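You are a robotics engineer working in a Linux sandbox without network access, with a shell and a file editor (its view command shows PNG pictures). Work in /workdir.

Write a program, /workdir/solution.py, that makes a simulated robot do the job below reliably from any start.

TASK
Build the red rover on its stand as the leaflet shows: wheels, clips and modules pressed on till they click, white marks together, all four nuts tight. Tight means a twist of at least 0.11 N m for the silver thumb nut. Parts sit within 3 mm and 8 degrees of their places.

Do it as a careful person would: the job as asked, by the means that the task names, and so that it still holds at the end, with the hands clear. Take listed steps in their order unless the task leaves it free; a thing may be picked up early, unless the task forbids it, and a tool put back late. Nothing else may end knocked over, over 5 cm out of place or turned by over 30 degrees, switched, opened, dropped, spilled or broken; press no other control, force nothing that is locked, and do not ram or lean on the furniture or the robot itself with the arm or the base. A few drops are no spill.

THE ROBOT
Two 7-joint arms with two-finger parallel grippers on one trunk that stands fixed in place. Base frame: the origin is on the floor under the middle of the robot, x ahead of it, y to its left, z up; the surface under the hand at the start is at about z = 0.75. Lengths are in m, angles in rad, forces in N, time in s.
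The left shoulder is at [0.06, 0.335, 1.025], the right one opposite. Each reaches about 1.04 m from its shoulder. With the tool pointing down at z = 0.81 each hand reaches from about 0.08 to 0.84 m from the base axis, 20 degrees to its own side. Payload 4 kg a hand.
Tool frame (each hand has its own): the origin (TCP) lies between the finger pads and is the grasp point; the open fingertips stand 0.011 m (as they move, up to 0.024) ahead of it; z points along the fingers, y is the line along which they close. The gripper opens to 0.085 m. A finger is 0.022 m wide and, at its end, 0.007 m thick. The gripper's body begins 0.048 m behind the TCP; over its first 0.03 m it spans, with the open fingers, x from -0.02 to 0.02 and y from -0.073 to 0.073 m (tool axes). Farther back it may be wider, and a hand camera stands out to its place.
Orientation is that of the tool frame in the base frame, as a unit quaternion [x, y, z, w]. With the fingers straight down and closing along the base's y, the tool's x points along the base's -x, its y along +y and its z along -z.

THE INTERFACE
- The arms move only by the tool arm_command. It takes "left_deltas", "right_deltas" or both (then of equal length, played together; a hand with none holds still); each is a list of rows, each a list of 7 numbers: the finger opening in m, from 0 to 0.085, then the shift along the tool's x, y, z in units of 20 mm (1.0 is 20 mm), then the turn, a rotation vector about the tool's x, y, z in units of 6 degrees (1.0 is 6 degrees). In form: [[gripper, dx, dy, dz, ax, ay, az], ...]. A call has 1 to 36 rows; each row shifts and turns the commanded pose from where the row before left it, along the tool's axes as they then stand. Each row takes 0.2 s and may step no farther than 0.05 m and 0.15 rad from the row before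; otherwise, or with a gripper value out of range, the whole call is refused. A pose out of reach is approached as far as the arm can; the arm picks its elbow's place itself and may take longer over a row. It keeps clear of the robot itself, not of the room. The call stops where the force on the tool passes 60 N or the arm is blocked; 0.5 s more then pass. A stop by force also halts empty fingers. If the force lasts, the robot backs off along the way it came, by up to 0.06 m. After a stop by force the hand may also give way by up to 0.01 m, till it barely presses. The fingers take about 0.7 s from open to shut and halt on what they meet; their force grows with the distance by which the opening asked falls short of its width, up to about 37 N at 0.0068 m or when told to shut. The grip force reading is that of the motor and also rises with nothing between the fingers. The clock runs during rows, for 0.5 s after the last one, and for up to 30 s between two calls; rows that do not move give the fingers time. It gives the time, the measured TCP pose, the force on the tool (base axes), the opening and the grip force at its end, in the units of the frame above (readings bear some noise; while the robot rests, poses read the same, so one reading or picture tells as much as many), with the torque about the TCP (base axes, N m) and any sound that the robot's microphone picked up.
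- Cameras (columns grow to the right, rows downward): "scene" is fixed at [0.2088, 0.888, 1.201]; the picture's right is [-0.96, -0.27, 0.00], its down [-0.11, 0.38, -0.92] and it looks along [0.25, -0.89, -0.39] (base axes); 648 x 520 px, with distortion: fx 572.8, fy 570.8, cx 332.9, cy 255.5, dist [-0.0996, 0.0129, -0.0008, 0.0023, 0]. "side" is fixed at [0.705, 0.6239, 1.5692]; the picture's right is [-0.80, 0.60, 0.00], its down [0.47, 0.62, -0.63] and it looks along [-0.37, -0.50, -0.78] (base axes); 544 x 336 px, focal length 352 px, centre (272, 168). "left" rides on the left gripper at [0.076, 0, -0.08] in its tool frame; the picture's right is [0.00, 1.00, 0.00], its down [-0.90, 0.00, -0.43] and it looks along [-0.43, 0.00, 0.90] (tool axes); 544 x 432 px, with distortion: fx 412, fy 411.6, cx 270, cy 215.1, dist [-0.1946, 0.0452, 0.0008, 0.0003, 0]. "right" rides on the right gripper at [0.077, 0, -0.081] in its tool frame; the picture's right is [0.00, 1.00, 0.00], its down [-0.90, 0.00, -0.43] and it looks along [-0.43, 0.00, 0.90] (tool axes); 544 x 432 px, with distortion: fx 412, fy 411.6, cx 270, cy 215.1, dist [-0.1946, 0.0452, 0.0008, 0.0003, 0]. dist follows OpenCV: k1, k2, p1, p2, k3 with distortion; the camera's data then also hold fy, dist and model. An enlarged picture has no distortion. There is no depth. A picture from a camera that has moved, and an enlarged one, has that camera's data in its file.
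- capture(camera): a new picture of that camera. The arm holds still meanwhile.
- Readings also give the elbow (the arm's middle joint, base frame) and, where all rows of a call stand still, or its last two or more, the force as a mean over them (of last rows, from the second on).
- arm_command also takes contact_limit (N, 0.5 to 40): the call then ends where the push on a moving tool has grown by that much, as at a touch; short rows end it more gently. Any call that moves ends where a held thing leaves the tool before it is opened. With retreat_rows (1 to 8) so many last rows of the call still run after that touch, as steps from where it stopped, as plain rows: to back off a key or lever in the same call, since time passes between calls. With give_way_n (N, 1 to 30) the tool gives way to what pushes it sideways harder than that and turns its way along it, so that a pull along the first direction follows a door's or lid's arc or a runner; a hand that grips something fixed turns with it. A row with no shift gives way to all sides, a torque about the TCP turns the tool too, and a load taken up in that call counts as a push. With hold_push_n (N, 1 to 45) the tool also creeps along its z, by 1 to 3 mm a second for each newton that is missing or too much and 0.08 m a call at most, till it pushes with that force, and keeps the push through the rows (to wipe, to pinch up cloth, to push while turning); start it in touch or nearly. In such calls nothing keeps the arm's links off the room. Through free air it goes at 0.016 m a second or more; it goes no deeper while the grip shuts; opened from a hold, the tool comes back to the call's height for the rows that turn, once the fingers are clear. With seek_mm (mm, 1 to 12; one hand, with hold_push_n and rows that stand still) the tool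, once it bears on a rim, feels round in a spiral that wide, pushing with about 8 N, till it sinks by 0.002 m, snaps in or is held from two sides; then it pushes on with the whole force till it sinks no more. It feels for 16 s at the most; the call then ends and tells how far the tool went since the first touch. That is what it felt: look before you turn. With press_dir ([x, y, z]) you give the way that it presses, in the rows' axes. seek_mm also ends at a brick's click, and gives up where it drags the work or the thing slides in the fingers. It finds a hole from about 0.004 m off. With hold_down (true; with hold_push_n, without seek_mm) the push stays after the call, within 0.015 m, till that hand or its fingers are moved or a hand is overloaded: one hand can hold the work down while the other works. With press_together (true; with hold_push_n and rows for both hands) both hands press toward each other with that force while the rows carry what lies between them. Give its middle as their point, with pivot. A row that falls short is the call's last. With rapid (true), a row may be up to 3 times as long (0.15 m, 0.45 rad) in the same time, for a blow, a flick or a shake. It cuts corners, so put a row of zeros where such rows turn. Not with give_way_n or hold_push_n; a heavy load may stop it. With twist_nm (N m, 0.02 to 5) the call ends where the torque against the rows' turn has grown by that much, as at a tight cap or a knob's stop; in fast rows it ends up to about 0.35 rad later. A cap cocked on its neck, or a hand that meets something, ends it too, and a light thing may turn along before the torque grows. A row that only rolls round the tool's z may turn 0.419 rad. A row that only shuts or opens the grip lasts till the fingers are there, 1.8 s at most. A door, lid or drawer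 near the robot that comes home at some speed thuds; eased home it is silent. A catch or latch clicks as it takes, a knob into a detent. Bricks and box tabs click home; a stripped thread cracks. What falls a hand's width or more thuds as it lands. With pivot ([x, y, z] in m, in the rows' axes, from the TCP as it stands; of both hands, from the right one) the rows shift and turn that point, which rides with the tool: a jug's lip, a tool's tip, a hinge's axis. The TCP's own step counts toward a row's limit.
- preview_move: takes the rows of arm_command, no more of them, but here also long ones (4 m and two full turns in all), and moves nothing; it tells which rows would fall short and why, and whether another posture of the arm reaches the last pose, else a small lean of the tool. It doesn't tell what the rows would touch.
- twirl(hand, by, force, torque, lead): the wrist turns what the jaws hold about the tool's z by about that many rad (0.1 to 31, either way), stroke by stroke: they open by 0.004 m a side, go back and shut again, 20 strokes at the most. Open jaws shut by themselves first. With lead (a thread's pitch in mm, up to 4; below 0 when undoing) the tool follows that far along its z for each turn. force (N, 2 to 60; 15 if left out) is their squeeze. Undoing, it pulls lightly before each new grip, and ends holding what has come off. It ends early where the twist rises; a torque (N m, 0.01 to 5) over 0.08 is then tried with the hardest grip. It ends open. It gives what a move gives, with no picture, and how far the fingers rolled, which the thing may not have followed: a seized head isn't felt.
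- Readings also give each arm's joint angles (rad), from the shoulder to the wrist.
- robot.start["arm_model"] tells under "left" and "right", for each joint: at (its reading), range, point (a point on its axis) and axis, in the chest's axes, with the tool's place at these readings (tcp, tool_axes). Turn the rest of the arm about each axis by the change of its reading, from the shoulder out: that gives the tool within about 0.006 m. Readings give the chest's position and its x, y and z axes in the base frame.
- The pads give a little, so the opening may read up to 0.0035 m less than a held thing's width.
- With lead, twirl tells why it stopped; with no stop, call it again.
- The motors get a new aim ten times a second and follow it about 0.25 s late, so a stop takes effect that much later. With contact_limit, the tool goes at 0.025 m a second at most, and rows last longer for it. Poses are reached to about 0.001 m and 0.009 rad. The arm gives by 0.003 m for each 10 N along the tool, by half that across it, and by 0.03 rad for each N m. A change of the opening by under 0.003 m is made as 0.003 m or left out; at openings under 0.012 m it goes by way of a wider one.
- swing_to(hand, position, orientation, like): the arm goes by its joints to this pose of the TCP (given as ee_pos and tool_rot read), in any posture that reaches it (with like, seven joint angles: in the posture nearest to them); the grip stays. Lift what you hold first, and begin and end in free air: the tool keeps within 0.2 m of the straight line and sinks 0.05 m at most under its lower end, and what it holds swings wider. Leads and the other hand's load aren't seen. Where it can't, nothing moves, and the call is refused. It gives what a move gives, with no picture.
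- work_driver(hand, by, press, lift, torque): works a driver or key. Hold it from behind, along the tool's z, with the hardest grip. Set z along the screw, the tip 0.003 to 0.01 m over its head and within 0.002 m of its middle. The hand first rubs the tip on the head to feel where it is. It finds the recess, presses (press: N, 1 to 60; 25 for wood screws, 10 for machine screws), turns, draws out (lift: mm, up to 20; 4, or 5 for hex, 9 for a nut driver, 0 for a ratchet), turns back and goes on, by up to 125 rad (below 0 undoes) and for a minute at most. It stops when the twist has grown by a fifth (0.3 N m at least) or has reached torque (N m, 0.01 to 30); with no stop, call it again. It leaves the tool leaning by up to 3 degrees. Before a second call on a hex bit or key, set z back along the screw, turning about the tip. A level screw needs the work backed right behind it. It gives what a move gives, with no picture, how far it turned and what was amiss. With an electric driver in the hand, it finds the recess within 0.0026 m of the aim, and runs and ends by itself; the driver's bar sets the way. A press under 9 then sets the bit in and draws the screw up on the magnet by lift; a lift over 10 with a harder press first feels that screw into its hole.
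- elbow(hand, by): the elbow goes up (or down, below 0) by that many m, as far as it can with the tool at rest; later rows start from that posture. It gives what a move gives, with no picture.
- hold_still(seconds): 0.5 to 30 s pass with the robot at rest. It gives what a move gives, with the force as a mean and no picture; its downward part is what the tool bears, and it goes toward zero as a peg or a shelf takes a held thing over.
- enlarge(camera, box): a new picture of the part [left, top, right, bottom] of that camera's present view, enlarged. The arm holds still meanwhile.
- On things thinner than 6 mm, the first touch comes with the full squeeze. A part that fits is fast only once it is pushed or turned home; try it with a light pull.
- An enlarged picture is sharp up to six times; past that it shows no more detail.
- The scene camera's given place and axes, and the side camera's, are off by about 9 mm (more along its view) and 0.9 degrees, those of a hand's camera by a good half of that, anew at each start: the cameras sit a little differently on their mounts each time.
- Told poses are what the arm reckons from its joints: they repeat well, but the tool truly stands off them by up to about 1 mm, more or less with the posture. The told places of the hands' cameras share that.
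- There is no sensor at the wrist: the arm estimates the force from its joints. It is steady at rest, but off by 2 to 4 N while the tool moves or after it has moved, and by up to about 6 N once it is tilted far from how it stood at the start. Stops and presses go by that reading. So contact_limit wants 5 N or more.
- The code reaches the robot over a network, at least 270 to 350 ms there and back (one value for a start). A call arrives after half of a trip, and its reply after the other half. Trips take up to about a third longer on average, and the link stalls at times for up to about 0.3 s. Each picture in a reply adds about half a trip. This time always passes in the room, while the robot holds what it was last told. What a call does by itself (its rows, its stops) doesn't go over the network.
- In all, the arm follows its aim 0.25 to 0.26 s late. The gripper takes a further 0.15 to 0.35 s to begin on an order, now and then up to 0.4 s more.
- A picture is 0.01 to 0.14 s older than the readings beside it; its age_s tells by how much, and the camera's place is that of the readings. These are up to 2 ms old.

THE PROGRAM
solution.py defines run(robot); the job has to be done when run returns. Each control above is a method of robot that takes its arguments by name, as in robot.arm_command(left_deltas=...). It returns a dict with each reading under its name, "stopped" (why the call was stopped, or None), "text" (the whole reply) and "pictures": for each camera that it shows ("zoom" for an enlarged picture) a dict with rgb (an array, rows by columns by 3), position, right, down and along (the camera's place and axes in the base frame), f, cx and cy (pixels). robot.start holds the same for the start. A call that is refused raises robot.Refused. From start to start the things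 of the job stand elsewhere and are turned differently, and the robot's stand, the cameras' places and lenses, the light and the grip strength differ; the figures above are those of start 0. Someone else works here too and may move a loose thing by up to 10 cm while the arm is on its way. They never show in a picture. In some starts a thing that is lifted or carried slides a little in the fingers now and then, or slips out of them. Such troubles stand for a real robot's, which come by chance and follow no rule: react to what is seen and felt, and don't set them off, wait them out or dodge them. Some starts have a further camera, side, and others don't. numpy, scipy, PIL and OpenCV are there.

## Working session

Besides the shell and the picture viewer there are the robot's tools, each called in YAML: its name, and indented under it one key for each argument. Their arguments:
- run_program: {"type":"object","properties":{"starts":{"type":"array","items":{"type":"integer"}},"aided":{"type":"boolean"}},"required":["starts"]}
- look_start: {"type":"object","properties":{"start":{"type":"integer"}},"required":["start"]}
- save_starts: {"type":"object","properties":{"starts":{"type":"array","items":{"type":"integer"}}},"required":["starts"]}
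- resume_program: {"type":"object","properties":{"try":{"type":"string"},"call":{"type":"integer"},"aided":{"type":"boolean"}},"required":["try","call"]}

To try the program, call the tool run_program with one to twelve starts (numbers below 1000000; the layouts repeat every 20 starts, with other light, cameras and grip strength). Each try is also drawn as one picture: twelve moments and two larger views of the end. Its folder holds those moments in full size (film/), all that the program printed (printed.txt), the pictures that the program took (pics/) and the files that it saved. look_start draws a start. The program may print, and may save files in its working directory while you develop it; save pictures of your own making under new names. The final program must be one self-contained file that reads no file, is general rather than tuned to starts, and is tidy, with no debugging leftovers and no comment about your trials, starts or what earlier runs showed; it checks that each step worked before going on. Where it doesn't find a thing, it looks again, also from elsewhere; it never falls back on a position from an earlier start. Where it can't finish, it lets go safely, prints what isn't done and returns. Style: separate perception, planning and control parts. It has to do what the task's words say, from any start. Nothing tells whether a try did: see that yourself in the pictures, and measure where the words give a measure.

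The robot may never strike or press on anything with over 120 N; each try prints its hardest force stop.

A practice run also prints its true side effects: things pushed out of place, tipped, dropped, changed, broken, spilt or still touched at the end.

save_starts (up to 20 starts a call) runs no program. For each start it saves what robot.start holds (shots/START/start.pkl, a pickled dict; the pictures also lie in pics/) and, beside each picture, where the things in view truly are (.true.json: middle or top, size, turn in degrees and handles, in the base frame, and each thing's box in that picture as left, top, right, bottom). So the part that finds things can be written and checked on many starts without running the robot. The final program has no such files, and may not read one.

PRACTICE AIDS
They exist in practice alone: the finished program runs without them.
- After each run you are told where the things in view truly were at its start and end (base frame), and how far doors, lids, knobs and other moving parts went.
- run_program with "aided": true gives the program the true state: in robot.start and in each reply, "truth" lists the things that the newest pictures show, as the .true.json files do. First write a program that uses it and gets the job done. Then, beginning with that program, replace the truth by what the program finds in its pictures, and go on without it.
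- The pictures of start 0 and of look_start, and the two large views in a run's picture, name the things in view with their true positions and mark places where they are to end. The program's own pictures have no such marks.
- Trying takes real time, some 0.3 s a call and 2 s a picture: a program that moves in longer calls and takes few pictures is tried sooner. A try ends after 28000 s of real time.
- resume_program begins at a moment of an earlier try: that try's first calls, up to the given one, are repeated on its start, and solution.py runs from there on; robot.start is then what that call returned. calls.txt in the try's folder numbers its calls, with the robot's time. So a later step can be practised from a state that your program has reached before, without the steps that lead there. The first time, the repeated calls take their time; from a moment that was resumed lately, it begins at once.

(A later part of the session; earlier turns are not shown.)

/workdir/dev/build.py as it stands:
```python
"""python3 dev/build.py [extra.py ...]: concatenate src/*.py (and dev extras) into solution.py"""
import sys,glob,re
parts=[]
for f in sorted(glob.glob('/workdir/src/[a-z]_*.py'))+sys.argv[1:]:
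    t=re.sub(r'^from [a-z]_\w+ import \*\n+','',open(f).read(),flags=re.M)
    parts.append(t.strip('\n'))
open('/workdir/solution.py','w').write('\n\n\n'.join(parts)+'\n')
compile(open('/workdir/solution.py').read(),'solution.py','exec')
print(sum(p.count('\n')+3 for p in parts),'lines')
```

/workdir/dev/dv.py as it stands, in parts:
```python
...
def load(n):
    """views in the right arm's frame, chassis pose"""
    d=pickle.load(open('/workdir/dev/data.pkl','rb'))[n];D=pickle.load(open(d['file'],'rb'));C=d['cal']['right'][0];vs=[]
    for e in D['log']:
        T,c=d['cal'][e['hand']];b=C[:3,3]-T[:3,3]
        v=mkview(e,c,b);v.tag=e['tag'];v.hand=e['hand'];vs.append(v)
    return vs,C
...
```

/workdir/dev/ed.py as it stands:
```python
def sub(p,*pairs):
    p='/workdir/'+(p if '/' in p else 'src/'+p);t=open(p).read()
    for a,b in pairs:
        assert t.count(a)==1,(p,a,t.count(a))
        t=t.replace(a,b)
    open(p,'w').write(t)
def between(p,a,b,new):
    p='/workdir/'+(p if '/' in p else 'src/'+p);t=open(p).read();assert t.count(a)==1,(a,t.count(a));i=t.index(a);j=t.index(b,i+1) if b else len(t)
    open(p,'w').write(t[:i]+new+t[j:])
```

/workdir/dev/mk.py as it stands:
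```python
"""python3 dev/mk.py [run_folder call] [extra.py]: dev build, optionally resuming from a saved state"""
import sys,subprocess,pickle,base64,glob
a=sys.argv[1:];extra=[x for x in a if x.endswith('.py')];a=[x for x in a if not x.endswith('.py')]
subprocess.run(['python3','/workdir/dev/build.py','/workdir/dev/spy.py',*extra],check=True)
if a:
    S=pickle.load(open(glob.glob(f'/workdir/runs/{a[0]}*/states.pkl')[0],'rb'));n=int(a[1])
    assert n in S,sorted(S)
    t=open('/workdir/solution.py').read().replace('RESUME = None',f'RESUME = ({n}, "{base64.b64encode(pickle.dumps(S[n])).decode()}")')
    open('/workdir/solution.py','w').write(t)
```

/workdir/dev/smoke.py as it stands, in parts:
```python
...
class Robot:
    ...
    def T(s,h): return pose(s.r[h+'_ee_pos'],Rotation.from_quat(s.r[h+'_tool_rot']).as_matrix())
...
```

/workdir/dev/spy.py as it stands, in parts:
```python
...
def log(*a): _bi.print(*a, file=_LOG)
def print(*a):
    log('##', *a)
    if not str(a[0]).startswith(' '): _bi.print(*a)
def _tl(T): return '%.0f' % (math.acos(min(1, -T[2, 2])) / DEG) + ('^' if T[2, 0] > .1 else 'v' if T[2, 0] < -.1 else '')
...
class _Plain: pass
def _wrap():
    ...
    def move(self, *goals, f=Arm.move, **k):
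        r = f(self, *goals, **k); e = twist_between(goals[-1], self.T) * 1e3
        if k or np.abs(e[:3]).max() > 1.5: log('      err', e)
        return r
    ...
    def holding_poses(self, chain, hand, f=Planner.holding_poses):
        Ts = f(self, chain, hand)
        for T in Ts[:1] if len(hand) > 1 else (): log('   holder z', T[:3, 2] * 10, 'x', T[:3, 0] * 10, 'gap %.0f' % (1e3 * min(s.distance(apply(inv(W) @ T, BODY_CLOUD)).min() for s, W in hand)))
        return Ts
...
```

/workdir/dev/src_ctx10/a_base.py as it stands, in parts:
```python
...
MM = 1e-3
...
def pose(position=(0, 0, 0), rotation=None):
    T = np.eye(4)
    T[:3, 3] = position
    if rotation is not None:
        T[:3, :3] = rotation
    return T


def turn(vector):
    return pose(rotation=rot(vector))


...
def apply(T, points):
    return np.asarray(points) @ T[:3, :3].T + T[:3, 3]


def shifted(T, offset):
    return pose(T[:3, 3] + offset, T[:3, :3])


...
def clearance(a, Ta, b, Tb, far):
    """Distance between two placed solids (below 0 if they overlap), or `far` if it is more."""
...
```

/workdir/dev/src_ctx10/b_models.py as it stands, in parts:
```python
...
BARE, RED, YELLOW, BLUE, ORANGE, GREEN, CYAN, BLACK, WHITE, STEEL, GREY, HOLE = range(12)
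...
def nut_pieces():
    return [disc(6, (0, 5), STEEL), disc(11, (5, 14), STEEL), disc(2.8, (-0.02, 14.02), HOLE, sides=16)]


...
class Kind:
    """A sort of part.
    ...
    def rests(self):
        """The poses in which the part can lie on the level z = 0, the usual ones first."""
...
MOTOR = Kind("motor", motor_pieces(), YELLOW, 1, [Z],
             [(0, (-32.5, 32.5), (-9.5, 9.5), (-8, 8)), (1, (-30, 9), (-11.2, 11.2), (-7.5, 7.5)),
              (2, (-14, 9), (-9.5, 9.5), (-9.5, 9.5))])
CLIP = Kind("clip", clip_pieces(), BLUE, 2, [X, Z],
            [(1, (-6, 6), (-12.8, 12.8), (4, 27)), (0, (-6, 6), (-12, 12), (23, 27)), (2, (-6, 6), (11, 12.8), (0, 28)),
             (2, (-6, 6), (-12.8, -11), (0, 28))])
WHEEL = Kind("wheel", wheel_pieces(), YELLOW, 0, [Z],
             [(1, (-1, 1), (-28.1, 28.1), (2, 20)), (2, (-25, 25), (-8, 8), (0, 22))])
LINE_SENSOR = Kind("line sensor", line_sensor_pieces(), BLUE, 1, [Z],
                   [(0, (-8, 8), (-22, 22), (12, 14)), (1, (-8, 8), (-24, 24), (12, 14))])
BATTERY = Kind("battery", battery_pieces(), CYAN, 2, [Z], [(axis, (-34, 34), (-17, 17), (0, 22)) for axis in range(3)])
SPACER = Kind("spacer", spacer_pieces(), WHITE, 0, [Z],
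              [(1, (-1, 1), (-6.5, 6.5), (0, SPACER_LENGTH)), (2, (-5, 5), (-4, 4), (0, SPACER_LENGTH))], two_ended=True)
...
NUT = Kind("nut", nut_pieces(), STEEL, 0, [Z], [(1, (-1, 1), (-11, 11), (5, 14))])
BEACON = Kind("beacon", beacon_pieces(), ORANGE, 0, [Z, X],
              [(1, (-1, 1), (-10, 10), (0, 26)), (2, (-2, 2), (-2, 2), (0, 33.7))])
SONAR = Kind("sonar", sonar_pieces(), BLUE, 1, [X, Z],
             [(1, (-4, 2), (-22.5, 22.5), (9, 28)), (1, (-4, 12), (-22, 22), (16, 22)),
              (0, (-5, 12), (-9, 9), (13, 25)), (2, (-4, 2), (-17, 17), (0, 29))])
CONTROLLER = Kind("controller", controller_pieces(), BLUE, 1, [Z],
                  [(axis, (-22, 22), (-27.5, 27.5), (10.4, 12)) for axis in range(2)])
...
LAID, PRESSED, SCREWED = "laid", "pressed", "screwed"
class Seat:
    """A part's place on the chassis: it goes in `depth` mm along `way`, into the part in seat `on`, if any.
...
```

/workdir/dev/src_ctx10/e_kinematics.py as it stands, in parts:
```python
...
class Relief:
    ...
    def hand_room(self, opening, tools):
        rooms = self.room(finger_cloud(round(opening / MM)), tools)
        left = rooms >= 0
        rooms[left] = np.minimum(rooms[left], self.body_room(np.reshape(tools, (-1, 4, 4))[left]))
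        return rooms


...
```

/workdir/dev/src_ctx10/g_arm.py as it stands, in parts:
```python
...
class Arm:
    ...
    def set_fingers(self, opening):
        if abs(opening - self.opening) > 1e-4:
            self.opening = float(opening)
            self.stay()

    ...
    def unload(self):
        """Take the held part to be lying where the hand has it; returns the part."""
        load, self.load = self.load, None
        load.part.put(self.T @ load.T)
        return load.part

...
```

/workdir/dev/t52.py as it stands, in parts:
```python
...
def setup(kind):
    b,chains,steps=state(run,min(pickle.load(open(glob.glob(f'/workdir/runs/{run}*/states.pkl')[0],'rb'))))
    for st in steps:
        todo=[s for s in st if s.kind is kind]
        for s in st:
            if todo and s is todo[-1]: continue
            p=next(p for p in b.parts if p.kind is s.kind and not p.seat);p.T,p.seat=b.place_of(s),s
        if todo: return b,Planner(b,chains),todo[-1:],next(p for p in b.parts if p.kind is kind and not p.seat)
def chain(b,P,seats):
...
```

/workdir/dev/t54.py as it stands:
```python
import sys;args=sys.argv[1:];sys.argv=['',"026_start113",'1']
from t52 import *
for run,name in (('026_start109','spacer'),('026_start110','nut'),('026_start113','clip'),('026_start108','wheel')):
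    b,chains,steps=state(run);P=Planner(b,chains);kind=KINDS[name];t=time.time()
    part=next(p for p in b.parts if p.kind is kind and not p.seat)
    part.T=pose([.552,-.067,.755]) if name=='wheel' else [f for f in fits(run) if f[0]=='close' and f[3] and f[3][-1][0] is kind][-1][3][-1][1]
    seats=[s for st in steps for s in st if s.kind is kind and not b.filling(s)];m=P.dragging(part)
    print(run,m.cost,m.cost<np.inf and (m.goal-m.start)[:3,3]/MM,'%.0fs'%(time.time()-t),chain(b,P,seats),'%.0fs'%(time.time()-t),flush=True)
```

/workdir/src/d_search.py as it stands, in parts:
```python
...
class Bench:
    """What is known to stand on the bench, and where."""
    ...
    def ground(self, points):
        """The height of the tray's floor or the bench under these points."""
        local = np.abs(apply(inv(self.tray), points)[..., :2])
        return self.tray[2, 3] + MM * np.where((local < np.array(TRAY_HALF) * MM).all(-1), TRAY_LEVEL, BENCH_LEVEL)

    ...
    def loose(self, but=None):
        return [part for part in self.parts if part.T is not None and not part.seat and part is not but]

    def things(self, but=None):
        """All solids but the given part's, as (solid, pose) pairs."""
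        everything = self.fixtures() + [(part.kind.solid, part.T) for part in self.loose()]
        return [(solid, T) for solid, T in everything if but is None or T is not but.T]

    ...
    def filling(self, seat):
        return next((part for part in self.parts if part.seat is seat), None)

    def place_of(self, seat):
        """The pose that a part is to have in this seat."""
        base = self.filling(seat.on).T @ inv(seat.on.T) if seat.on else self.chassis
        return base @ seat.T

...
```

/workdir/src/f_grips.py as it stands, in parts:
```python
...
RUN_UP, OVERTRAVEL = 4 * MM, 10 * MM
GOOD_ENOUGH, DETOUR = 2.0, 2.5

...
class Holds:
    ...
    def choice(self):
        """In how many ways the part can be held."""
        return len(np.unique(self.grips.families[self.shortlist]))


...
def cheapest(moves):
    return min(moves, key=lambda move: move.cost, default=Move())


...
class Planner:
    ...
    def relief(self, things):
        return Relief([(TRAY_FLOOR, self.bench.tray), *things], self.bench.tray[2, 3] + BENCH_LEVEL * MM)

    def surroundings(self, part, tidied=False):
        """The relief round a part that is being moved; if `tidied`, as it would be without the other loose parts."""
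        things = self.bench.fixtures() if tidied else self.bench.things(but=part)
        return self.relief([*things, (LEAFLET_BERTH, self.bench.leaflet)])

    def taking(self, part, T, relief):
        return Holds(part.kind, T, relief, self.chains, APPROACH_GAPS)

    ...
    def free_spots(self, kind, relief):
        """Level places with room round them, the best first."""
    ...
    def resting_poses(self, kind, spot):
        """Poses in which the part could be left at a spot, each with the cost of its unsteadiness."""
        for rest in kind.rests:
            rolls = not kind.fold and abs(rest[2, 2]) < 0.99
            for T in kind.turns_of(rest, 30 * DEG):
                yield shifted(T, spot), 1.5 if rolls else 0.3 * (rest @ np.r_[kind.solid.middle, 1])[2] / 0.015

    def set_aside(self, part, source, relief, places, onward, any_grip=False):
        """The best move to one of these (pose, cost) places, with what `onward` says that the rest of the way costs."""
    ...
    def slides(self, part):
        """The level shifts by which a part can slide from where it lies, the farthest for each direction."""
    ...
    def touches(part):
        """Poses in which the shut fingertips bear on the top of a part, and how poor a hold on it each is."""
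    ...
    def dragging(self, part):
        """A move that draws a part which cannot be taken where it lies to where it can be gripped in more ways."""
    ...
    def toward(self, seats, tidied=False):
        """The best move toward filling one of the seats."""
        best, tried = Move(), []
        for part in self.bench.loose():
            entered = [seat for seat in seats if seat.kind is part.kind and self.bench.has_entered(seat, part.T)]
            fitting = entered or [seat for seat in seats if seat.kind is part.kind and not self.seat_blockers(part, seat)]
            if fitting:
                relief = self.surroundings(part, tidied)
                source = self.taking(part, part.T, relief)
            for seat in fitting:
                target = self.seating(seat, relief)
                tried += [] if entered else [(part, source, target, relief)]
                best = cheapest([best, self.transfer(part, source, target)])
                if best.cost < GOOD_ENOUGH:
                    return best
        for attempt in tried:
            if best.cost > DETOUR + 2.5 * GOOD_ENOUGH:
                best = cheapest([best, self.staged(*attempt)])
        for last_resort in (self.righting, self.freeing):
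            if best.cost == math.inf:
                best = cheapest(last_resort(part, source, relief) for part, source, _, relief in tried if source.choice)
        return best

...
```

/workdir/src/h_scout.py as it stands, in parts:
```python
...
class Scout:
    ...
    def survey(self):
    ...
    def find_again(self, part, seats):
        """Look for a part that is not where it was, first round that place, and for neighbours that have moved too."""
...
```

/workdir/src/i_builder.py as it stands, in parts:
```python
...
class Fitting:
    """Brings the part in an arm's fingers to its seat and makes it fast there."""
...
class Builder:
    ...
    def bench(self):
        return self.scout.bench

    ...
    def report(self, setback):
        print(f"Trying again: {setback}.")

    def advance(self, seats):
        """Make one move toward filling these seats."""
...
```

```bash
cd /workdir/dev; export OMP_NUM_THREADS=1; python3 -c "
from ed import *
sub('f_grips.py',('relief, (tools, costs) = self.surroundings(part), self.touches(part)','relief, bare = self.surroundings(part), self.relief(self.bench.things(but=part))\n        tools, costs = self.touches(part)'),
('np.min([relief.hand_room(0, pose(share','np.min([bare.hand_room(0, pose(share'))"; python3 build.py; python3 t54.py; cat > t56.py <<'E'
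"""t56.py run seed count: random drops (level rests) in tight places -> chain of moves"""
from t52 import *
W=[NUT,NUT,NUT,SPACER,SPACER,SPACER,CLIP,CLIP,MOTOR,WHEEL,BEACON,SONAR,CONTROLLER,LINE_SENSOR,BATTERY]
for it in range(int(sys.argv[3])):
    kind=W[rng.integers(len(W))];b,P,seats,part=setup(kind);part.T=None;t=time.time()
    while 1:
        i=rng.integers(len(kind.rests)) if rng.random()<.7 else 0
        mode=rng.choice(['rover','rover','any'])
        loc=np.r_[rng.uniform(-1,1,2)*((.15,.13) if mode=='rover' else (.22,.42)),0]
        if loc[0]>.17: continue
        p=apply(b.tray,loc);p[2]=b.ground(p);T=shifted(turn(rng.uniform(0,6.3)*Z)@kind.rests[i],p)
        gap=min(clearance(kind.solid,shifted(T,.3*MM*Z),s,w,.02) for s,w in b.things())
        if 0<gap<.012 and np.ptp(b.ground(apply(T,kind.solid.vertices)))==0 and not (abs(loc[:2])<(.1,.063)).all(): break
    part.T=T;out=chain(b,P,seats)
    print(it,kind.name,np.round(kind.rests[i][2,:3],1),np.round(loc[:2]/MM),'gap %.0f'%(gap/MM),' | '.join(re.sub(r' w.*?>\S*?(\[|$)',r'\1',o) for o in out),'%.0fs'%(time.time()-t),flush=True)
E
(timeout 480 python3 t56.py 026_start113 1 60 > /tmp/o1 2>&1 &  timeout 480 python3 t56.py 026_start106 2 60 > /tmp/o2 2>&1; wait); cat /tmp/o1 /tmp/o2 | cut -c1-200
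```

```text
2685 lines
026_start109 1.256315789473684 [-0.073 60.    -0.037] 11s ['dragR1.3 w0 8v>8v[-0.8  0.6 -0. ]', 'L5.3 w13 45v>45^'] 24s
026_start110 2.75 [29.971 51.978 -0.036] 4s ['dragL2.8 w0 0>0[-0. -0. -1.]', '*L11.5 w22 60^>30v[-1. -0.  0.]', '*R8.2 w22 30v>60^[0. 0. 1.]', 'R1.7 w22 0>0'] 26s
026_start113 inf False 4s ['*R5.9 w26 45^>45v[1. 0. 0.]', '*L12.3 w28 30v>60^[-0.  1.  0.]', 'R4.8 w12 45^>45v'] 22s
026_start108 inf False 2s ['R1.8 w56 30v>60^'] 3s
0 clip [ 0.  0. -1.] [ -43. -249.] gap 5 *L5.9[1. 0. 0.] | *R12.1[ 0. -1.  0.] | L4.4 16s
1 nut [ 0.7 -0.3  0.7] [ 81. 241.] gap 8 *R5.8[0. 0. 1.] | L1.0 3s
2 motor [ 0.9  0.  -0.4] [ 153. -315.] gap 2 *R6.8[1. 0. 0.] | L2.5 3s
3 spacer [-0.8  0.6  0. ] [ -24. -109.] gap 4 R5.5 2s
4 line sensor [-0.  -1.   0.2] [-116.   -9.] gap 2 L6.0 1s
5 beacon [0. 0. 1.] [98. 81.] gap 8 L1.4 1s
6 nut [-0.4  0.9  0. ] [ 18. -83.] gap 8 *L8.7[0. 0. 1.] | L1.0 8s
7 spacer [0. 0. 1.] [103. -77.] gap 8 R1.1 5s
8 line sensor [0. 0. 1.] [  5. -97.] gap 8 L3.0 1s
9 clip [ 0.  0. -1.] [-20.  96.] gap 1 *R7.7[-1. -0.  0.] | *L6.9[0. 0. 1.] | L0.9 8s
10 spacer [0. 0. 1.] [127. 113.] gap 4 L1.0 6s
11 controller [-1.   0.   0.2] [33. 87.] gap 7 *L6.5[-1.   0.   0.2] | *L8.1[0. 0. 1.] | L2.4 14s
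12 line sensor [1.  0.  0.2] [  93. -251.] gap 6 L4.5 1s
13 controller [-0.  -1.   0.2] [-100. -110.] gap 11 *L7.2[ 0.  -1.   0.2] | L3.9 3s
14 spacer [0. 0. 1.] [-94.  85.] gap 5 R1.9 2s
15 beacon [0. 0. 1.] [29. 83.] gap 4 R1.3 1s
16 nut [0. 0. 1.] [ 121. -124.] gap 5 R1.5 1s
17 spacer [0. 0. 1.] [ 119. -328.] gap 11 L1.2 6s
18 spacer [-0.8  0.6  0. ] [-118.   61.] gap 5 R6.0 1s
19 nut [-0.4  0.9  0. ] [-118.    5.] gap 6 dragR7.2[-0.4  0.9  0. ] | *L9.3[-0.7 -0.   0.7] | L2.8 8s
20 nut [-0.4  0.9  0. ] [156. 304.] gap 3 *L11.1[-0.7 -0.   0.7] | L2.8 9s
21 nut [0. 0. 1.] [-154. -252.] gap 3 *R5.0[0. 0. 1.] | L1.0 2s
22 spacer [0. 0. 1.] [-51. -97.] gap 3 R2.6 2s
23 spacer [0. 0. 1.] [128.  94.] gap 2 L1.0 5s
24 line sensor [-0.  -1.   0.2] [-79. 304.] gap 1 *R7.2[0. 0. 1.] | L2.5 3s
25 beacon [-0.5  0.2 -0.8] [  6. 110.] gap 10 *R9.7[-1. -0.  0.] | R3.4 19s
26 battery [0. 1. 0.] [  81. -108.] gap 10 *L6.5[0. 1. 0.] | L3.4 4s
27 nut [0. 0. 1.] [42. 85.] gap 5 *L5.3[0. 0. 1.] | L1.0 3s
28 motor [0. 0. 1.] [-211. -194.] gap 10 FAIL 2s
29 clip [1. 0. 0.] [ 71. 120.] gap 10 *L13.1[ 0. -1.  0.] | R4.8 9s
30 wheel [ 0.  0. -1.] [-102.  106.] gap 7 *R8.1[ 1. -0. -0.] | R1.6 8s
31 nut [ 0.7 -0.3  0.7] [ 34. 273.] gap 7 *L7.4[0. 0. 1.] | L1.0 3s
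32 motor [0. 1. 0.] [ -56. -107.] gap 9 *R8.0[1. 0. 0.] | L2.5 11s
33 controller [1.  0.  0.2] [-72. 123.] gap 7 dragR3.3[1.  0.  0.2] | *R10.1[0. 0. 1.] | R2.5 8s
34 line sensor [0. 0. 1.] [  17. -103.] gap 10 L2.8 1s
35 clip [ 0.  0. -1.] [-118.  -64.] gap 9 *L9.7[-1. -0.  0.] | *R10.2[-0.  1.  0.] | L4.4 17s
36 nut [0. 0. 1.] [-65. 119.] gap 7 *R4.6[0. 0. 1.] | L1.0 3s
37 clip [1. 0. 0.] [162. -80.] gap 3 *R7.6[0. 0. 1.] | R0.8 11s
38 nut [0. 0. 1.] [-124.  -63.] gap 2 L1.6 1s
39 line sensor [-1.   0.   0.2] [ -12. -108.] gap 12 *L10.8[-1.   0.   0.2] | *L7.8[0. 0. 1.] | L2.6 19s
40 spacer [0. 0. 1.] [117.  15.] gap 4 L1.5 4s
41 spacer [0. 0. 1.] [ 125. -128.] gap 6 R0.9 6s
42 clip [1. 0. 0.] [-173.  192.] gap 2 *R6.2[1. 0. 0.] | *L6.3[0. 0. 1.] | L0.9 9s
43 spacer [0. 0. 1.] [-125.   22.] gap 5 L1.0 4s
44 wheel [ 0.  0. -1.] [ 99. 115.] gap 10 *R8.4[-1.  -0.3 -0. ] | R1.6 9s
45 nut [ 0.7 -0.3  0.7] [-123.  122.] gap 3 *R5.0[0. 0. 1.] | L1.0 3s
46 line sensor [-1.   0.   0.2] [-117.  -96.] gap 3 dragR3.7[-1.   0.   0.2] | *R7.8[0. 0. 1.] | R2.6 9s
47 nut [0. 0. 1.] [-106.  -86.] gap 7 L1.6 1s
48 clip [1. 0. 0.] [-37.  95.] gap 1 *R4.0[-1. -0.  0.] | *L6.3[0. 0. 1.] | L0.9 12s
49 spacer [0. 0. 1.] [-130.  -85.] gap 0 L0.9 5s
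50 motor [ 0.9  0.  -0.4] [-13. -78.] gap 4 dragR2.9[ 0.9  0.  -0.4] | *L6.1[1. 0. 0.] | L2.5 4s
51 nut [ 0.  0. -1.] [124.  63.] gap 2 *L8.0[-0. -0. -1.] | *L11.7[-1. -0.  0.] | *R7.8[0.7 0.  0.7] | R2.8 24s
52 wheel [0. 0. 1.] [   7. -102.] gap 10 R2.4 1s
53 spacer [0. 0. 1.] [ 99. 297.] gap 8 R1.6 6s
54 line sensor [0. 0. 1.] [105. -75.] gap 2 L3.3 1s
55 controller [0. 0. 1.] [ -1. 121.] gap 9 R2.7 0s
56 line sensor [0. 0. 1.] [-161.    5.] gap 6 FAIL 1s
57 sonar [-0.1 -1.  -0. ] [-111. -111.] gap 8 *L4.3[ 0.  -0.9  0.4] | L1.1 4s
58 line sensor [-0.5  0.  -0.8] [117.  -8.] gap 1 FAIL 0s
59 spacer [0. 0. 1.] [119.  77.] gap 12 L1.2 5s
0 controller [0. 0. 1.] [  58. -102.] gap 4 R3.7 1s
1 clip [ 0.  0. -1.] [28. 94.] gap 9 *R5.9[-1. -0.  0.] | *R7.5[0. 0. 1.] | R1.0 22s
2 clip [-0. -1.  0.] [-120. -120.] gap 2 *R7.3[-0.  1.  0.] | L4.4 2s
3 spacer [0. 0. 1.] [147. -97.] gap 1 L1.1 6s
4 sonar [0.  0.9 0.4] [-116. -125.] gap 10 *L4.0[0. 0. 1.] | L0.1 6s
5 spacer [-0.8  0.6  0. ] [-117. -115.] gap 1 R5.3 1s
6 controller [0. 0. 1.] [ 51. 105.] gap 1 R3.8 0s
7 spacer [0. 0. 1.] [ 51. -77.] gap 2 R1.6 3s
8 line sensor [-0.5  0.  -0.8] [-168.  393.] gap 10 *R7.3[-1.   0.   0.2] | *R5.9[-1.   0.   0.2] | *L7.6[0. 0. 1.] | L1.8 27s
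9 wheel [0. 0. 1.] [  59. -107.] gap 10 controller*R4.0[0. 0. 1.] | R2.2 3s
10 spacer [-0.8  0.6  0. ] [ 58. 102.] gap 10 L6.4 1s
11 line sensor [ 0.  0. -1.] [100. 343.] gap 4 *R9.3[ 0.  0. -1.] | *L13.6[0.  1.  0.2] | R4.4 18s
12 spacer [0. 0. 1.] [117. -67.] gap 11 R1.1 5s
13 clip [-0. -1.  0.] [ -8. -83.] gap 8 *L7.5[0. 0. 1.] | L0.9 12s
14 wheel [-1.   0.3 -0. ] [ 48. 112.] gap 12 controller*R4.0[0. 0. 1.] | *R5.7[ 0. -1. -0.] | R1.4 10s
15 controller [-1.   0.   0.2] [ 35. -89.] gap 9 *L8.1[0. 0. 1.] | L2.4 7s
16 battery [-1.  0.  0.] [-100.  -98.] gap 4 *L6.6[1. 0. 0.] | L2.8 5s
17 clip [-0. -1.  0.] [105.  70.] gap 2 *L7.9[-0.  1.  0.] | L4.4 7s
18 clip [ 0.  0. -1.] [ 165. -250.] gap 9 *R7.1[1. 0. 0.] | *R7.5[0. 0. 1.] | R1.0 20s
19 spacer [0. 0. 1.] [-148.  333.] gap 1 R1.0 6s
20 spacer [0. 0. 1.] [150. -50.] gap 4 L1.0 5s
21 spacer [0. 0. 1.] [127.  38.] gap 3 L1.0 5s
22 spacer [0. 0. 1.] [108. -48.] gap 1 L1.8 2s
23 controller [0. 0. 1.] [  49. -108.] gap 6 R2.8 0s
24 spacer [0. 0. 1.] [ 80. 333.] gap 11 R1.2 6s
25 nut [-0.4  0.9  0. ] [-156.  162.] gap 4 FAIL 1s
26 clip [-0. -1.  0.] [-117.   52.] gap 3 *L7.7[ 0. -1.  0.] | L4.4 5s
27 controller [1.  0.  0.2] [-89. 112.] gap 5 *R10.7[1.  0.  0.2] | *L8.2[0. 0. 1.] | L2.4 12s
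28 wheel [ 0.  0. -1.] [-171.  270.] gap 3 controller*R4.0[0. 0. 1.] | *R8.6[ 1. -0. -0.] | R1.9 10s
29 wheel [ 0.  0. -1.] [108. 105.] gap 1 controller*R4.0[0. 0. 1.] | *R7.6[-1. -0. -0.] | R1.5 11s
30 controller [1.  0.  0.2] [-93. 127.] gap 12 *R7.8[1.  0.  0.2] | *L8.2[0. 0. 1.] | L2.4 12s
31 spacer [0. 0. 1.] [-125.  -65.] gap 6 L1.0 5s
32 controller [0. 0. 1.] [-75. 252.] gap 3 R2.5 0s
33 sonar [0.  0.9 0.4] [ -31. -253.] gap 12 *L3.7[0. 0. 1.] | L0.1 5s
34 controller [0. 0. 1.] [103. 137.] gap 3 L3.0 0s
35 spacer [0. 0. 1.] [-149.   66.] gap 3 L1.4 4s
36 line sensor [0. 0. 1.] [-85. 128.] gap 1 R2.8 1s
37 sonar [1. 0. 0.] [ 32. 121.] gap 10 *R8.4[1. 0. 0.] | L3.5 10s
38 sonar [-0.1 -1.  -0. ] [121. -13.] gap 1 dragL5.1[-0.1 -1.  -0. ] | *R5.5[-0.1 -1.  -0. ] | L2.3 4s
39 spacer [0. 0. 1.] [20. 84.] gap 9 R1.2 6s
40 nut [ 0.  0. -1.] [-126.  126.] gap 0 *R7.9[-0.  0. -1.] | *L11.7[ 1. -0.  0.] | *R7.8[0.7 0.  0.7] | R2.8 19s
41 nut [ 0.  0. -1.] [-89. 126.] gap 11 *R12.3[-1. -0.  0.] | *R7.8[0.7 0.  0.7] | R2.8 17s
42 spacer [0. 0. 1.] [-2. 98.] gap 2 R1.2 7s
43 line sensor [ 0.  0. -1.] [ 103. -381.] gap 8 *R10.0[-0.5  0.  -0.8] | *L7.6[-1.   0.   0.2] | *L7.3[0. 0. 1.] | L1.8 26s
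44 battery [0. 1. 0.] [100. 114.] gap 2 *R7.5[ 0. -1.  0.] | L4.2 4s
45 battery [0. 0. 1.] [ 94. 101.] gap 1 L0.9 1s
46 nut [0. 0. 1.] [-213. -208.] gap 6 FAIL 3s
47 spacer [0. 0. 1.] [122.  70.] gap 8 L1.1 7s
48 nut [0. 0. 1.] [-10. -89.] gap 10 *L6.5[0. 0. 1.] | L1.0 3s
49 nut [ 0.7 -0.3  0.7] [-33. 405.] gap 3 *R5.3[0. 0. 1.] | L1.0 4s
50 nut [-0.4  0.9  0. ] [-160. -100.] gap 10 FAIL 1s
51 nut [0. 0. 1.] [-126.  269.] gap 1 R1.6 0s
52 beacon [1. 0. 0.] [101. 182.] gap 11 R3.7 1s
53 motor [1. 0. 0.] [108.  94.] gap 9 R4.6 1s
54 nut [0. 0. 1.] [-31. 165.] gap 7 R1.1 0s
55 beacon [-0.5  0.2 -0.8] [ 75. -78.] gap 1 *L13.6[1. 0. 0.] | R3.3 16s
56 wheel [ 0.  0. -1.] [-176. -285.] gap 8 controller*R4.0[0. 0. 1.] | *L7.4[ 1. -0. -0.] | R1.7 4s
57 battery [0. 0. 1.] [ 30. 124.] gap 9 R1.3 1s
58 spacer [0. 0. 1.] [113. -12.] gap 2 L1.7 3s
59 spacer [-0.8  0.6  0. ] [55. 84.] gap 5 *L5.9[-0.3  1.   0. ] | L5.1 40s
```

```bash
cd /workdir/dev; export OMP_NUM_THREADS=1; python3 - <<'E'
from ed import *
sub('f_grips.py',('GOOD_ENOUGH, DETOUR = 2.0, 2.5','GOOD_ENOUGH, DETOUR, AWKWARD = 2.0, 2.5, 11.0'),
('''            if best.cost == math.inf:
                best = cheapest(last_resort(part, source, relief) for part, source, _, relief in tried if source.choice)
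''','''            if best.cost > AWKWARD:
                best = cheapest([best, *(last_resort(part, source, relief) for part, source, _, relief in tried if source.choice)])
'''))
E
cat smoke.py | head -70; cat > e3.py <<'E'
FAILS = 16
_wrap0 = _wrap
def _wrap():
    _wrap0()
    rng = np.random.default_rng(int(abs(SPY.start['left_ee_pos'][0]) * 1e4))
    def tighten(self):
        self.arm.unload(); self.arm.set_fingers(self.load.width + 8 * MM)
    Fitting.tighten = tighten
    def inspect(self, arm, part, seat):
        part.T, part.seat = shifted(self.bench.place_of(seat), 4 * MM * Z), seat
    Builder.inspect = inspect
    def build(self):
        self.scout.survey(); P, b = self.scout.planner, self.bench
        def do(move):
            f = P.next_move; P.next_move = lambda seats: move
            log('=== FORCED', move.part.kind.name, '%.1f' % move.cost, move.cost < math.inf and (_tl(move.start @ move.grip), _tl(move.goal @ move.grip), move.goal[2, :3], (move.goal - move.start)[:3, 3] / MM))
            try: self.advance([Seat(Kind('x', nut_pieces(), STEEL, 0, [Z], []), (0, 0, 0), 1, LAID)])
            except Setback as s: self.report(s)
            finally: del P.next_move
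        def lay(part, up):
            for k in range(3):
                if part.T is None: self.scout.find_again(part, [])
                if part.T is None or abs(part.T[2, 2] - up) < .3: return
                relief = P.surroundings(part); src = P.taking(part, part.T, relief)
                places = [(shifted(T, d * Z), u + d * 500) for spot in P.free_spots(part.kind, relief)[:3] for T, u in P.resting_poses(part.kind, spot) for d in (0, .0035) if abs(T[2, 2] - up) < .1]
                m = P.set_aside(part, src, relief, places, lambda T: 0, True)
                if m.cost == math.inf: log('## no way to lay', up); return
                do(m)
        def drag(part):
            if part.T is None: self.scout.find_again(part, [])
            if part.T is None: return
            class C:
                def __init__(s, p, T, r): s.choice = 1 if T is p.T else rng.uniform(10, 40)
            P.taking = C; m = P.dragging(part); del P.taking
            if m.cost == math.inf: log('## no drag', part.kind.name); return
            before, up = part.middle, part.T[2, :3]; do(m)
            if part.T is None: self.scout.find_again(part, [])
            log('## DRAGGED', part.kind.name, up, 'wanted', (m.goal - m.start)[:3, 3] / MM, 'got', None if part.T is None else ((part.middle - before) / MM, part.T[2, :3]))
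        def pick(kind): return max((p for p in b.loose() if p.kind is kind), key=lambda p: len(P.slides(p)))
        nut = pick(NUT); lay(nut, 0); lay(nut, -1); drag(nut)
        others = [p for p in b.parts if p.kind is NUT and p is not nut]; keep = Bench.loose
        Bench.loose = lambda s, but=None: [p for p in keep(s, but)]
        seats = [self.steps[6][0]]; nut.failed_grips = []
        tw = P.toward
        for p in others: p.kind = DUMMY
        for k in range(8):
            if b.filling(seats[0]): break
            try: self.advance(seats)
            except Setback as s: self.report(s)
        log('## NUT', 'SEATED' if b.filling(seats[0]) else 'NOT seated')
        sp = pick(SPACER); lay(sp, 0); drag(sp)
        drag(pick([CLIP, MOTOR, CONTROLLER, LINE_SENSOR, WHEEL][rng.integers(5)]))
    Builder.build = build
DUMMY = Kind("nut", nut_pieces(), STEEL, 0, [Z], [(1, (-1, 1), (-11, 11), (5, 14))])
E
cd ..; python3 dev/mk.py dev/e3.py; cd dev; timeout 400 python3 smoke.py 9 0.0; tail -5 log.txt; grep "===\|##" log.txt | cut -c1-200
```

```text
"""runs the built solution.py against a kinematic fake robot with stubbed perception (catches crashes only)"""
import sys,os,pickle;sys.path[:0]=['/workdir'];os.makedirs('/tmp/smoke',exist_ok=True);os.chdir('/tmp/smoke')
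import solution as S
from solution import *
n=int(sys.argv[1]);rng=np.random.default_rng(n);TROUBLE=float(sys.argv[2]) if len(sys.argv)>2 else 0
st=pickle.load(open(f'/workdir/shots/{n%20}/start.pkl','rb'));F=pickle.load(open(f'/workdir/dev/seen{n}.pkl','rb'))
kinds=[k for k,c in KIT.items() for _ in range(c)]
class Robot:
    class Refused(Exception): pass
    def __init__(s):
        s.start=st;s.r={k:v for k,v in st.items()};s.r['clock']=0
        s.ch={h:Chain(st['arm_model'][h],pose(st['chest position'],np.transpose(st['chest axes']))) for h in('left','right')}
    def T(s,h): return pose(s.r[h+'_ee_pos'],Rotation.from_quat(s.r[h+'_tool_rot']).as_matrix())
    def set(s,h,T): s.r.update({h+'_ee_pos':T[:3,3].copy(),h+'_tool_rot':Rotation.from_matrix(T[:3,:3]).as_quat(),h+'_joint angles':s.ch[h].solve(T)[0][0]})
    def out(s,text='',stopped=None): s.r['clock']+=1;return dict(s.r,text=text,stopped=stopped)
    def arm_command(s,left_deltas=None,right_deltas=None,hold_push_n=0,**k):
        h='left' if left_deltas else 'right';T=s.T(h);rows=left_deltas or right_deltas
        for r in rows: T=T@pose(np.array(r[1:4])*.02,rot(np.array(r[4:])*6*DEG))
        s.set(h,T);w=s.r[h+'_grip_width'];o=rows[-1][0]
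        s.r[h+'_grip_width']=o if o>0 else (W[0] if W[0] and 0<w<.084 else w if w<.08 and W[1]==h else 0)
        if o==0 and W[0] and 0<w<.084: W[:]=0,h
        elif o>0 and W[1]==h: W[1]=None
        return s.out('heard: snap' if hold_push_n>20 and not k.get('hold_down') and rng.random()>3*TROUBLE else '')
    def swing_to(s,hand,position,orientation,like):
        s.set(hand,pose(position,Rotation.from_quat(orientation).as_matrix()))
        if W[1]==hand and rng.random()<TROUBLE/5: s.r[hand+'_grip_width']=0;W[1]=None
        return s.out()
    def hold_still(s,seconds): return s.out()
    def twirl(s,hand,**k): return s.out('fingers rolled: 31','torque asked')
    def capture(s,camera):
        C=s.T(camera)@CAMERA_IN_TOOL
        return dict(text='',stopped=None,pictures={camera:dict(st['pictures'][camera],position=C[:3,3],right=C[:3,0],down=C[:3,1],along=C[:3,2])})
W=[0,None]
def pick(self,arm,move,f=Builder.pick): W[0]=move.width;r=f(self,arm,move);W[0]=0;return r
Builder.pick=pick
S.fit_pose=lambda solid,T,*a,**k:T
S.support=lambda *a,**k:(0.7,1)
S.find_chassis=lambda v,m:(.7,F[-1]);S.rough_mount=lambda p:np.eye(4);S.calibrate=lambda v,p,T,c:(T,c);S.find_leaflet=lambda v,b:(.7,F[-2])
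def fp(kind,count,views,bench,centre,radius,any_rest=False,levels=(None,)):
    free=[T for k,T in zip(kinds,F) if k is kind and not any(p.T is not None and np.allclose(p.T,T) for p in bench.parts)]
    return [(.7,T) for T in free[:count]]
S.find_parts=fp
S.seen_in_seat=(lambda f:lambda seat,views,bench,others,raised=0.:(0.3,bench.place_of(seat)))(0)
S.run(Robot())
2873 lines
Not fitted: motor, motor, clip, clip, wheel, wheel, line sensor, battery, spacer, spacer, spacer, spacer, deck, nut, nut, nut, beacon, sonar, controller.
## [[ 0.971 -0.241 -0.008  0.454]
 [ 0.241  0.97   0.032 -0.034]
 [-0.    -0.033  0.999  0.787]
 [ 0.     0.     0.     1.   ]] None 33.73863911628723
## [-0.165 -0.107 -0.981] [ 0.452 -0.083  1.097]
## [[ 0.971 -0.241 -0.008  0.454]
## [-0.165 -0.107 -0.981] [ 0.452 -0.083  1.097]
```

```bash
grep "===\|##\|Error\|Trace" /tmp/smoke/log.txt | cut -c1-220
```

```text
=== FORCED nut 7.5 ('30v', '60^', array([ 1., -0.,  0.]), array([-21.9, -93.3,  10.9]))
## no way to lay -1
=== FORCED nut 1.0 ('0', '0', array([ 1., -0.,  0.]), array([-30., -52.,   0.]))
## DRAGGED nut [ 1. -0.  0.] wanted [-30. -52.   0.] got (array([ 3.9, 74.7, -1.3]), array([ 0.7, -0.3,  0.7]))
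=== nut seat [-86. -48.  46.] L cost 2.3 w22 open[34. 31.] 45^>0 from [639.1 179.3 754. ] to [495.5 -82.4 826.2] (0s)
## NUT SEATED
=== FORCED spacer 8.0 ('60^', '30v', array([-1., -0., -0.]), array([ -38.3, -165.8,   10. ]))
=== FORCED spacer 1.1 ('0', '0', array([-1., -0.,  0.]), array([-30.3,  17.5,   0. ]))
## DRAGGED spacer [-1. -0.  0.] wanted [-30.3  17.5   0. ] got (array([ 30.3, 185.2,  11.6]), array([-0., -0.,  1.]))
=== FORCED wheel 1.1 ('0', '0', array([-0.,  0.,  1.]), array([-27.5,  47.6,   0. ]))
## DRAGGED wheel [-0.  0.  1.] wanted [-27.5  47.6   0. ] got (array([0. , 0. , 0.2]), array([0., 0., 1.]))
## Not fitted: motor, motor, clip, clip, wheel, wheel, line sensor, battery, spacer, spacer, spacer, spacer, deck, nut, nut, nut, beacon, sonar, controller.
```

```bash
cd /workdir; export OMP_NUM_THREADS=1; sed -i 's/for d in (0, .0035) if/for d in (0, .0035, .007, .011) if/' dev/e3.py; python3 dev/mk.py dev/e3.py; cd dev; timeout 400 python3 smoke.py 9 0.0;  grep "===\|##\|Error\|Trace" /tmp/smoke/log.txt | cut -c1-220
```

```text
2873 lines
Not fitted: motor, motor, clip, clip, wheel, wheel, line sensor, battery, spacer, spacer, spacer, spacer, deck, nut, nut, nut, beacon, sonar, controller.
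=== FORCED nut 7.5 ('30v', '60^', array([ 1., -0.,  0.]), array([-21.9, -93.3,  10.9]))
## no way to lay -1
=== FORCED nut 1.0 ('0', '0', array([ 1., -0.,  0.]), array([-30., -52.,   0.]))
## DRAGGED nut [ 1. -0.  0.] wanted [-30. -52.   0.] got (array([ 3.9, 74.7, -1.3]), array([ 0.7, -0.3,  0.7]))
=== nut seat [-86. -48.  46.] L cost 2.3 w22 open[34. 31.] 45^>0 from [639.1 179.3 754. ] to [495.5 -82.4 826.2] (0s)
## NUT SEATED
=== FORCED spacer 8.0 ('60^', '30v', array([-1., -0., -0.]), array([ -38.3, -165.8,   10. ]))
=== FORCED spacer 1.1 ('0', '0', array([-1., -0.,  0.]), array([-30.3,  17.5,   0. ]))
## DRAGGED spacer [-1. -0.  0.] wanted [-30.3  17.5   0. ] got (array([ 30.3, 185.2,  11.6]), array([-0., -0.,  1.]))
=== FORCED wheel 1.1 ('0', '0', array([-0.,  0.,  1.]), array([-27.5,  47.6,   0. ]))
## DRAGGED wheel [-0.  0.  1.] wanted [-27.5  47.6   0. ] got (array([0. , 0. , 0.2]), array([0., 0., 1.]))
## Not fitted: motor, motor, clip, clip, wheel, wheel, line sensor, battery, spacer, spacer, spacer, spacer, deck, nut, nut, nut, beacon, sonar, controller.
```

```bash
cd /workdir && ls && ls dev | head -100 && wc -l src/*.py && cat dev/e3.py && ls runs | tail
```

```text
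dev
fits.pkl
log.txt
pics
runs
shots
solution.py
src
start0
view
build.py
cal5.pkl
ch.pkl
ch2.pkl
data.pkl
dv.py
dvbg.py
e1.py
e2.py
e3.py
ed.py
fits.pkl
found0.pkl
found1.pkl
found10.pkl
found2.pkl
found3.pkl
found4.pkl
found5.pkl
found6.pkl
found7.pkl
found8.pkl
found9.pkl
fv.py
held.pkl
held_res0.pkl
held_res1.pkl
kin0.py
lg.sh
lib0.py
log.txt
logm.py
m1.py
m2.py
m3.py
m4.py
m5.py
m6.py
m7.py
meas.py
mk.py
mods.pkl
mont.py
ortho.npy
p1.py
p2.py
p3.py
p4.py
p5.py
p6.py
recal.py
seen0.pkl
seen10.pkl
seen11.pkl
seen12.pkl
seen13.pkl
seen14.pkl
seen15.pkl
seen16.pkl
seen17.pkl
seen18.pkl
seen19.pkl
seen21.pkl
seen22.pkl
seen23.pkl
seen4.pkl
seen5.pkl
seen6.pkl
seen7.pkl
seen8.pkl
seen9.pkl
shapes.py
smoke.py
sol_bg.py
spy.py
src_ctx10
src_ctx8
sum.py
sv.py
t1.py
t10.py
t11.py
t12.py
t13.out
t13.py
t13bg.py
t14.py
t15.py
t16.py
t17.py
t18.py
t19.py
t2.py
t20.py
t21.py
t22.py
t23.py
t24.py
t25.py
t26.py
   232 src/a_base.py
   310 src/b_models.py
   355 src/c_vision.py
   491 src/d_search.py
   192 src/e_kinematics.py
   399 src/f_grips.py
   153 src/g_arm.py
   148 src/h_scout.py
   411 src/i_builder.py
  2691 total
FAILS = 16
_wrap0 = _wrap
def _wrap():
    _wrap0()
    rng = np.random.default_rng(int(abs(SPY.start['left_ee_pos'][0]) * 1e4))
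    def tighten(self):
        self.arm.unload(); self.arm.set_fingers(self.load.width + 8 * MM)
    Fitting.tighten = tighten
    def inspect(self, arm, part, seat):
        part.T, part.seat = shifted(self.bench.place_of(seat), 4 * MM * Z), seat
    Builder.inspect = inspect
    def build(self):
        self.scout.survey(); P, b = self.scout.planner, self.bench
        def do(move):
            f = P.next_move; P.next_move = lambda seats: move
            log('=== FORCED', move.part.kind.name, '%.1f' % move.cost, move.cost < math.inf and (_tl(move.start @ move.grip), _tl(move.goal @ move.grip), move.goal[2, :3], (move.goal - move.start)[:3, 3] / MM))
            try: self.advance([Seat(Kind('x', nut_pieces(), STEEL, 0, [Z], []), (0, 0, 0), 1, LAID)])
            except Setback as s: self.report(s)
            finally: del P.next_move
        def lay(part, up):
            for k in range(3):
                if part.T is None: self.scout.find_again(part, [])
                if part.T is None or abs(part.T[2, 2] - up) < .3: return
                relief = P.surroundings(part); src = P.taking(part, part.T, relief)
                places = [(shifted(T, d * Z), u + d * 500) for spot in P.free_spots(part.kind, relief)[:3] for T, u in P.resting_poses(part.kind, spot) for d in (0, .0035, .007, .011) if abs(T[2, 2] - up) < .1]
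                m = P.set_aside(part, src, relief, places, lambda T: 0, True)
                if m.cost == math.inf: log('## no way to lay', up); return
                do(m)
        def drag(part):
            if part.T is None: self.scout.find_again(part, [])
            if part.T is None: return
            class C:
                def __init__(s, p, T, r): s.choice = 1 if T is p.T else rng.uniform(10, 40)
            P.taking = C; m = P.dragging(part); del P.taking
            if m.cost == math.inf: log('## no drag', part.kind.name); return
            before, up = part.middle, part.T[2, :3]; do(m)
            if part.T is None: self.scout.find_again(part, [])
            log('## DRAGGED', part.kind.name, up, 'wanted', (m.goal - m.start)[:3, 3] / MM, 'got', None if part.T is None else ((part.middle - before) / MM, part.T[2, :3]))
        def pick(kind): return max((p for p in b.loose() if p.kind is kind), key=lambda p: len(P.slides(p)))
        nut = pick(NUT); lay(nut, 0); lay(nut, -1); drag(nut)
        others = [p for p in b.parts if p.kind is NUT and p is not nut]; keep = Bench.loose
        Bench.loose = lambda s, but=None: [p for p in keep(s, but)]
        seats = [self.steps[6][0]]; nut.failed_grips = []
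        tw = P.toward
        for p in others: p.kind = DUMMY
        for k in range(8):
            if b.filling(seats[0]): break
            try: self.advance(seats)
            except Setback as s: self.report(s)
        log('## NUT', 'SEATED' if b.filling(seats[0]) else 'NOT seated')
        sp = pick(SPACER); lay(sp, 0); drag(sp)
        drag(pick([CLIP, MOTOR, CONTROLLER, LINE_SENSOR, WHEEL][rng.integers(5)]))
    Builder.build = build
DUMMY = Kind("nut", nut_pieces(), STEEL, 0, [Z], [(1, (-1, 1), (-11, 11), (5, 14))])
026_start105
026_start106
026_start107
026_start108
026_start109
026_start110
026_start112
026_start113
026_start118
026_start119
```

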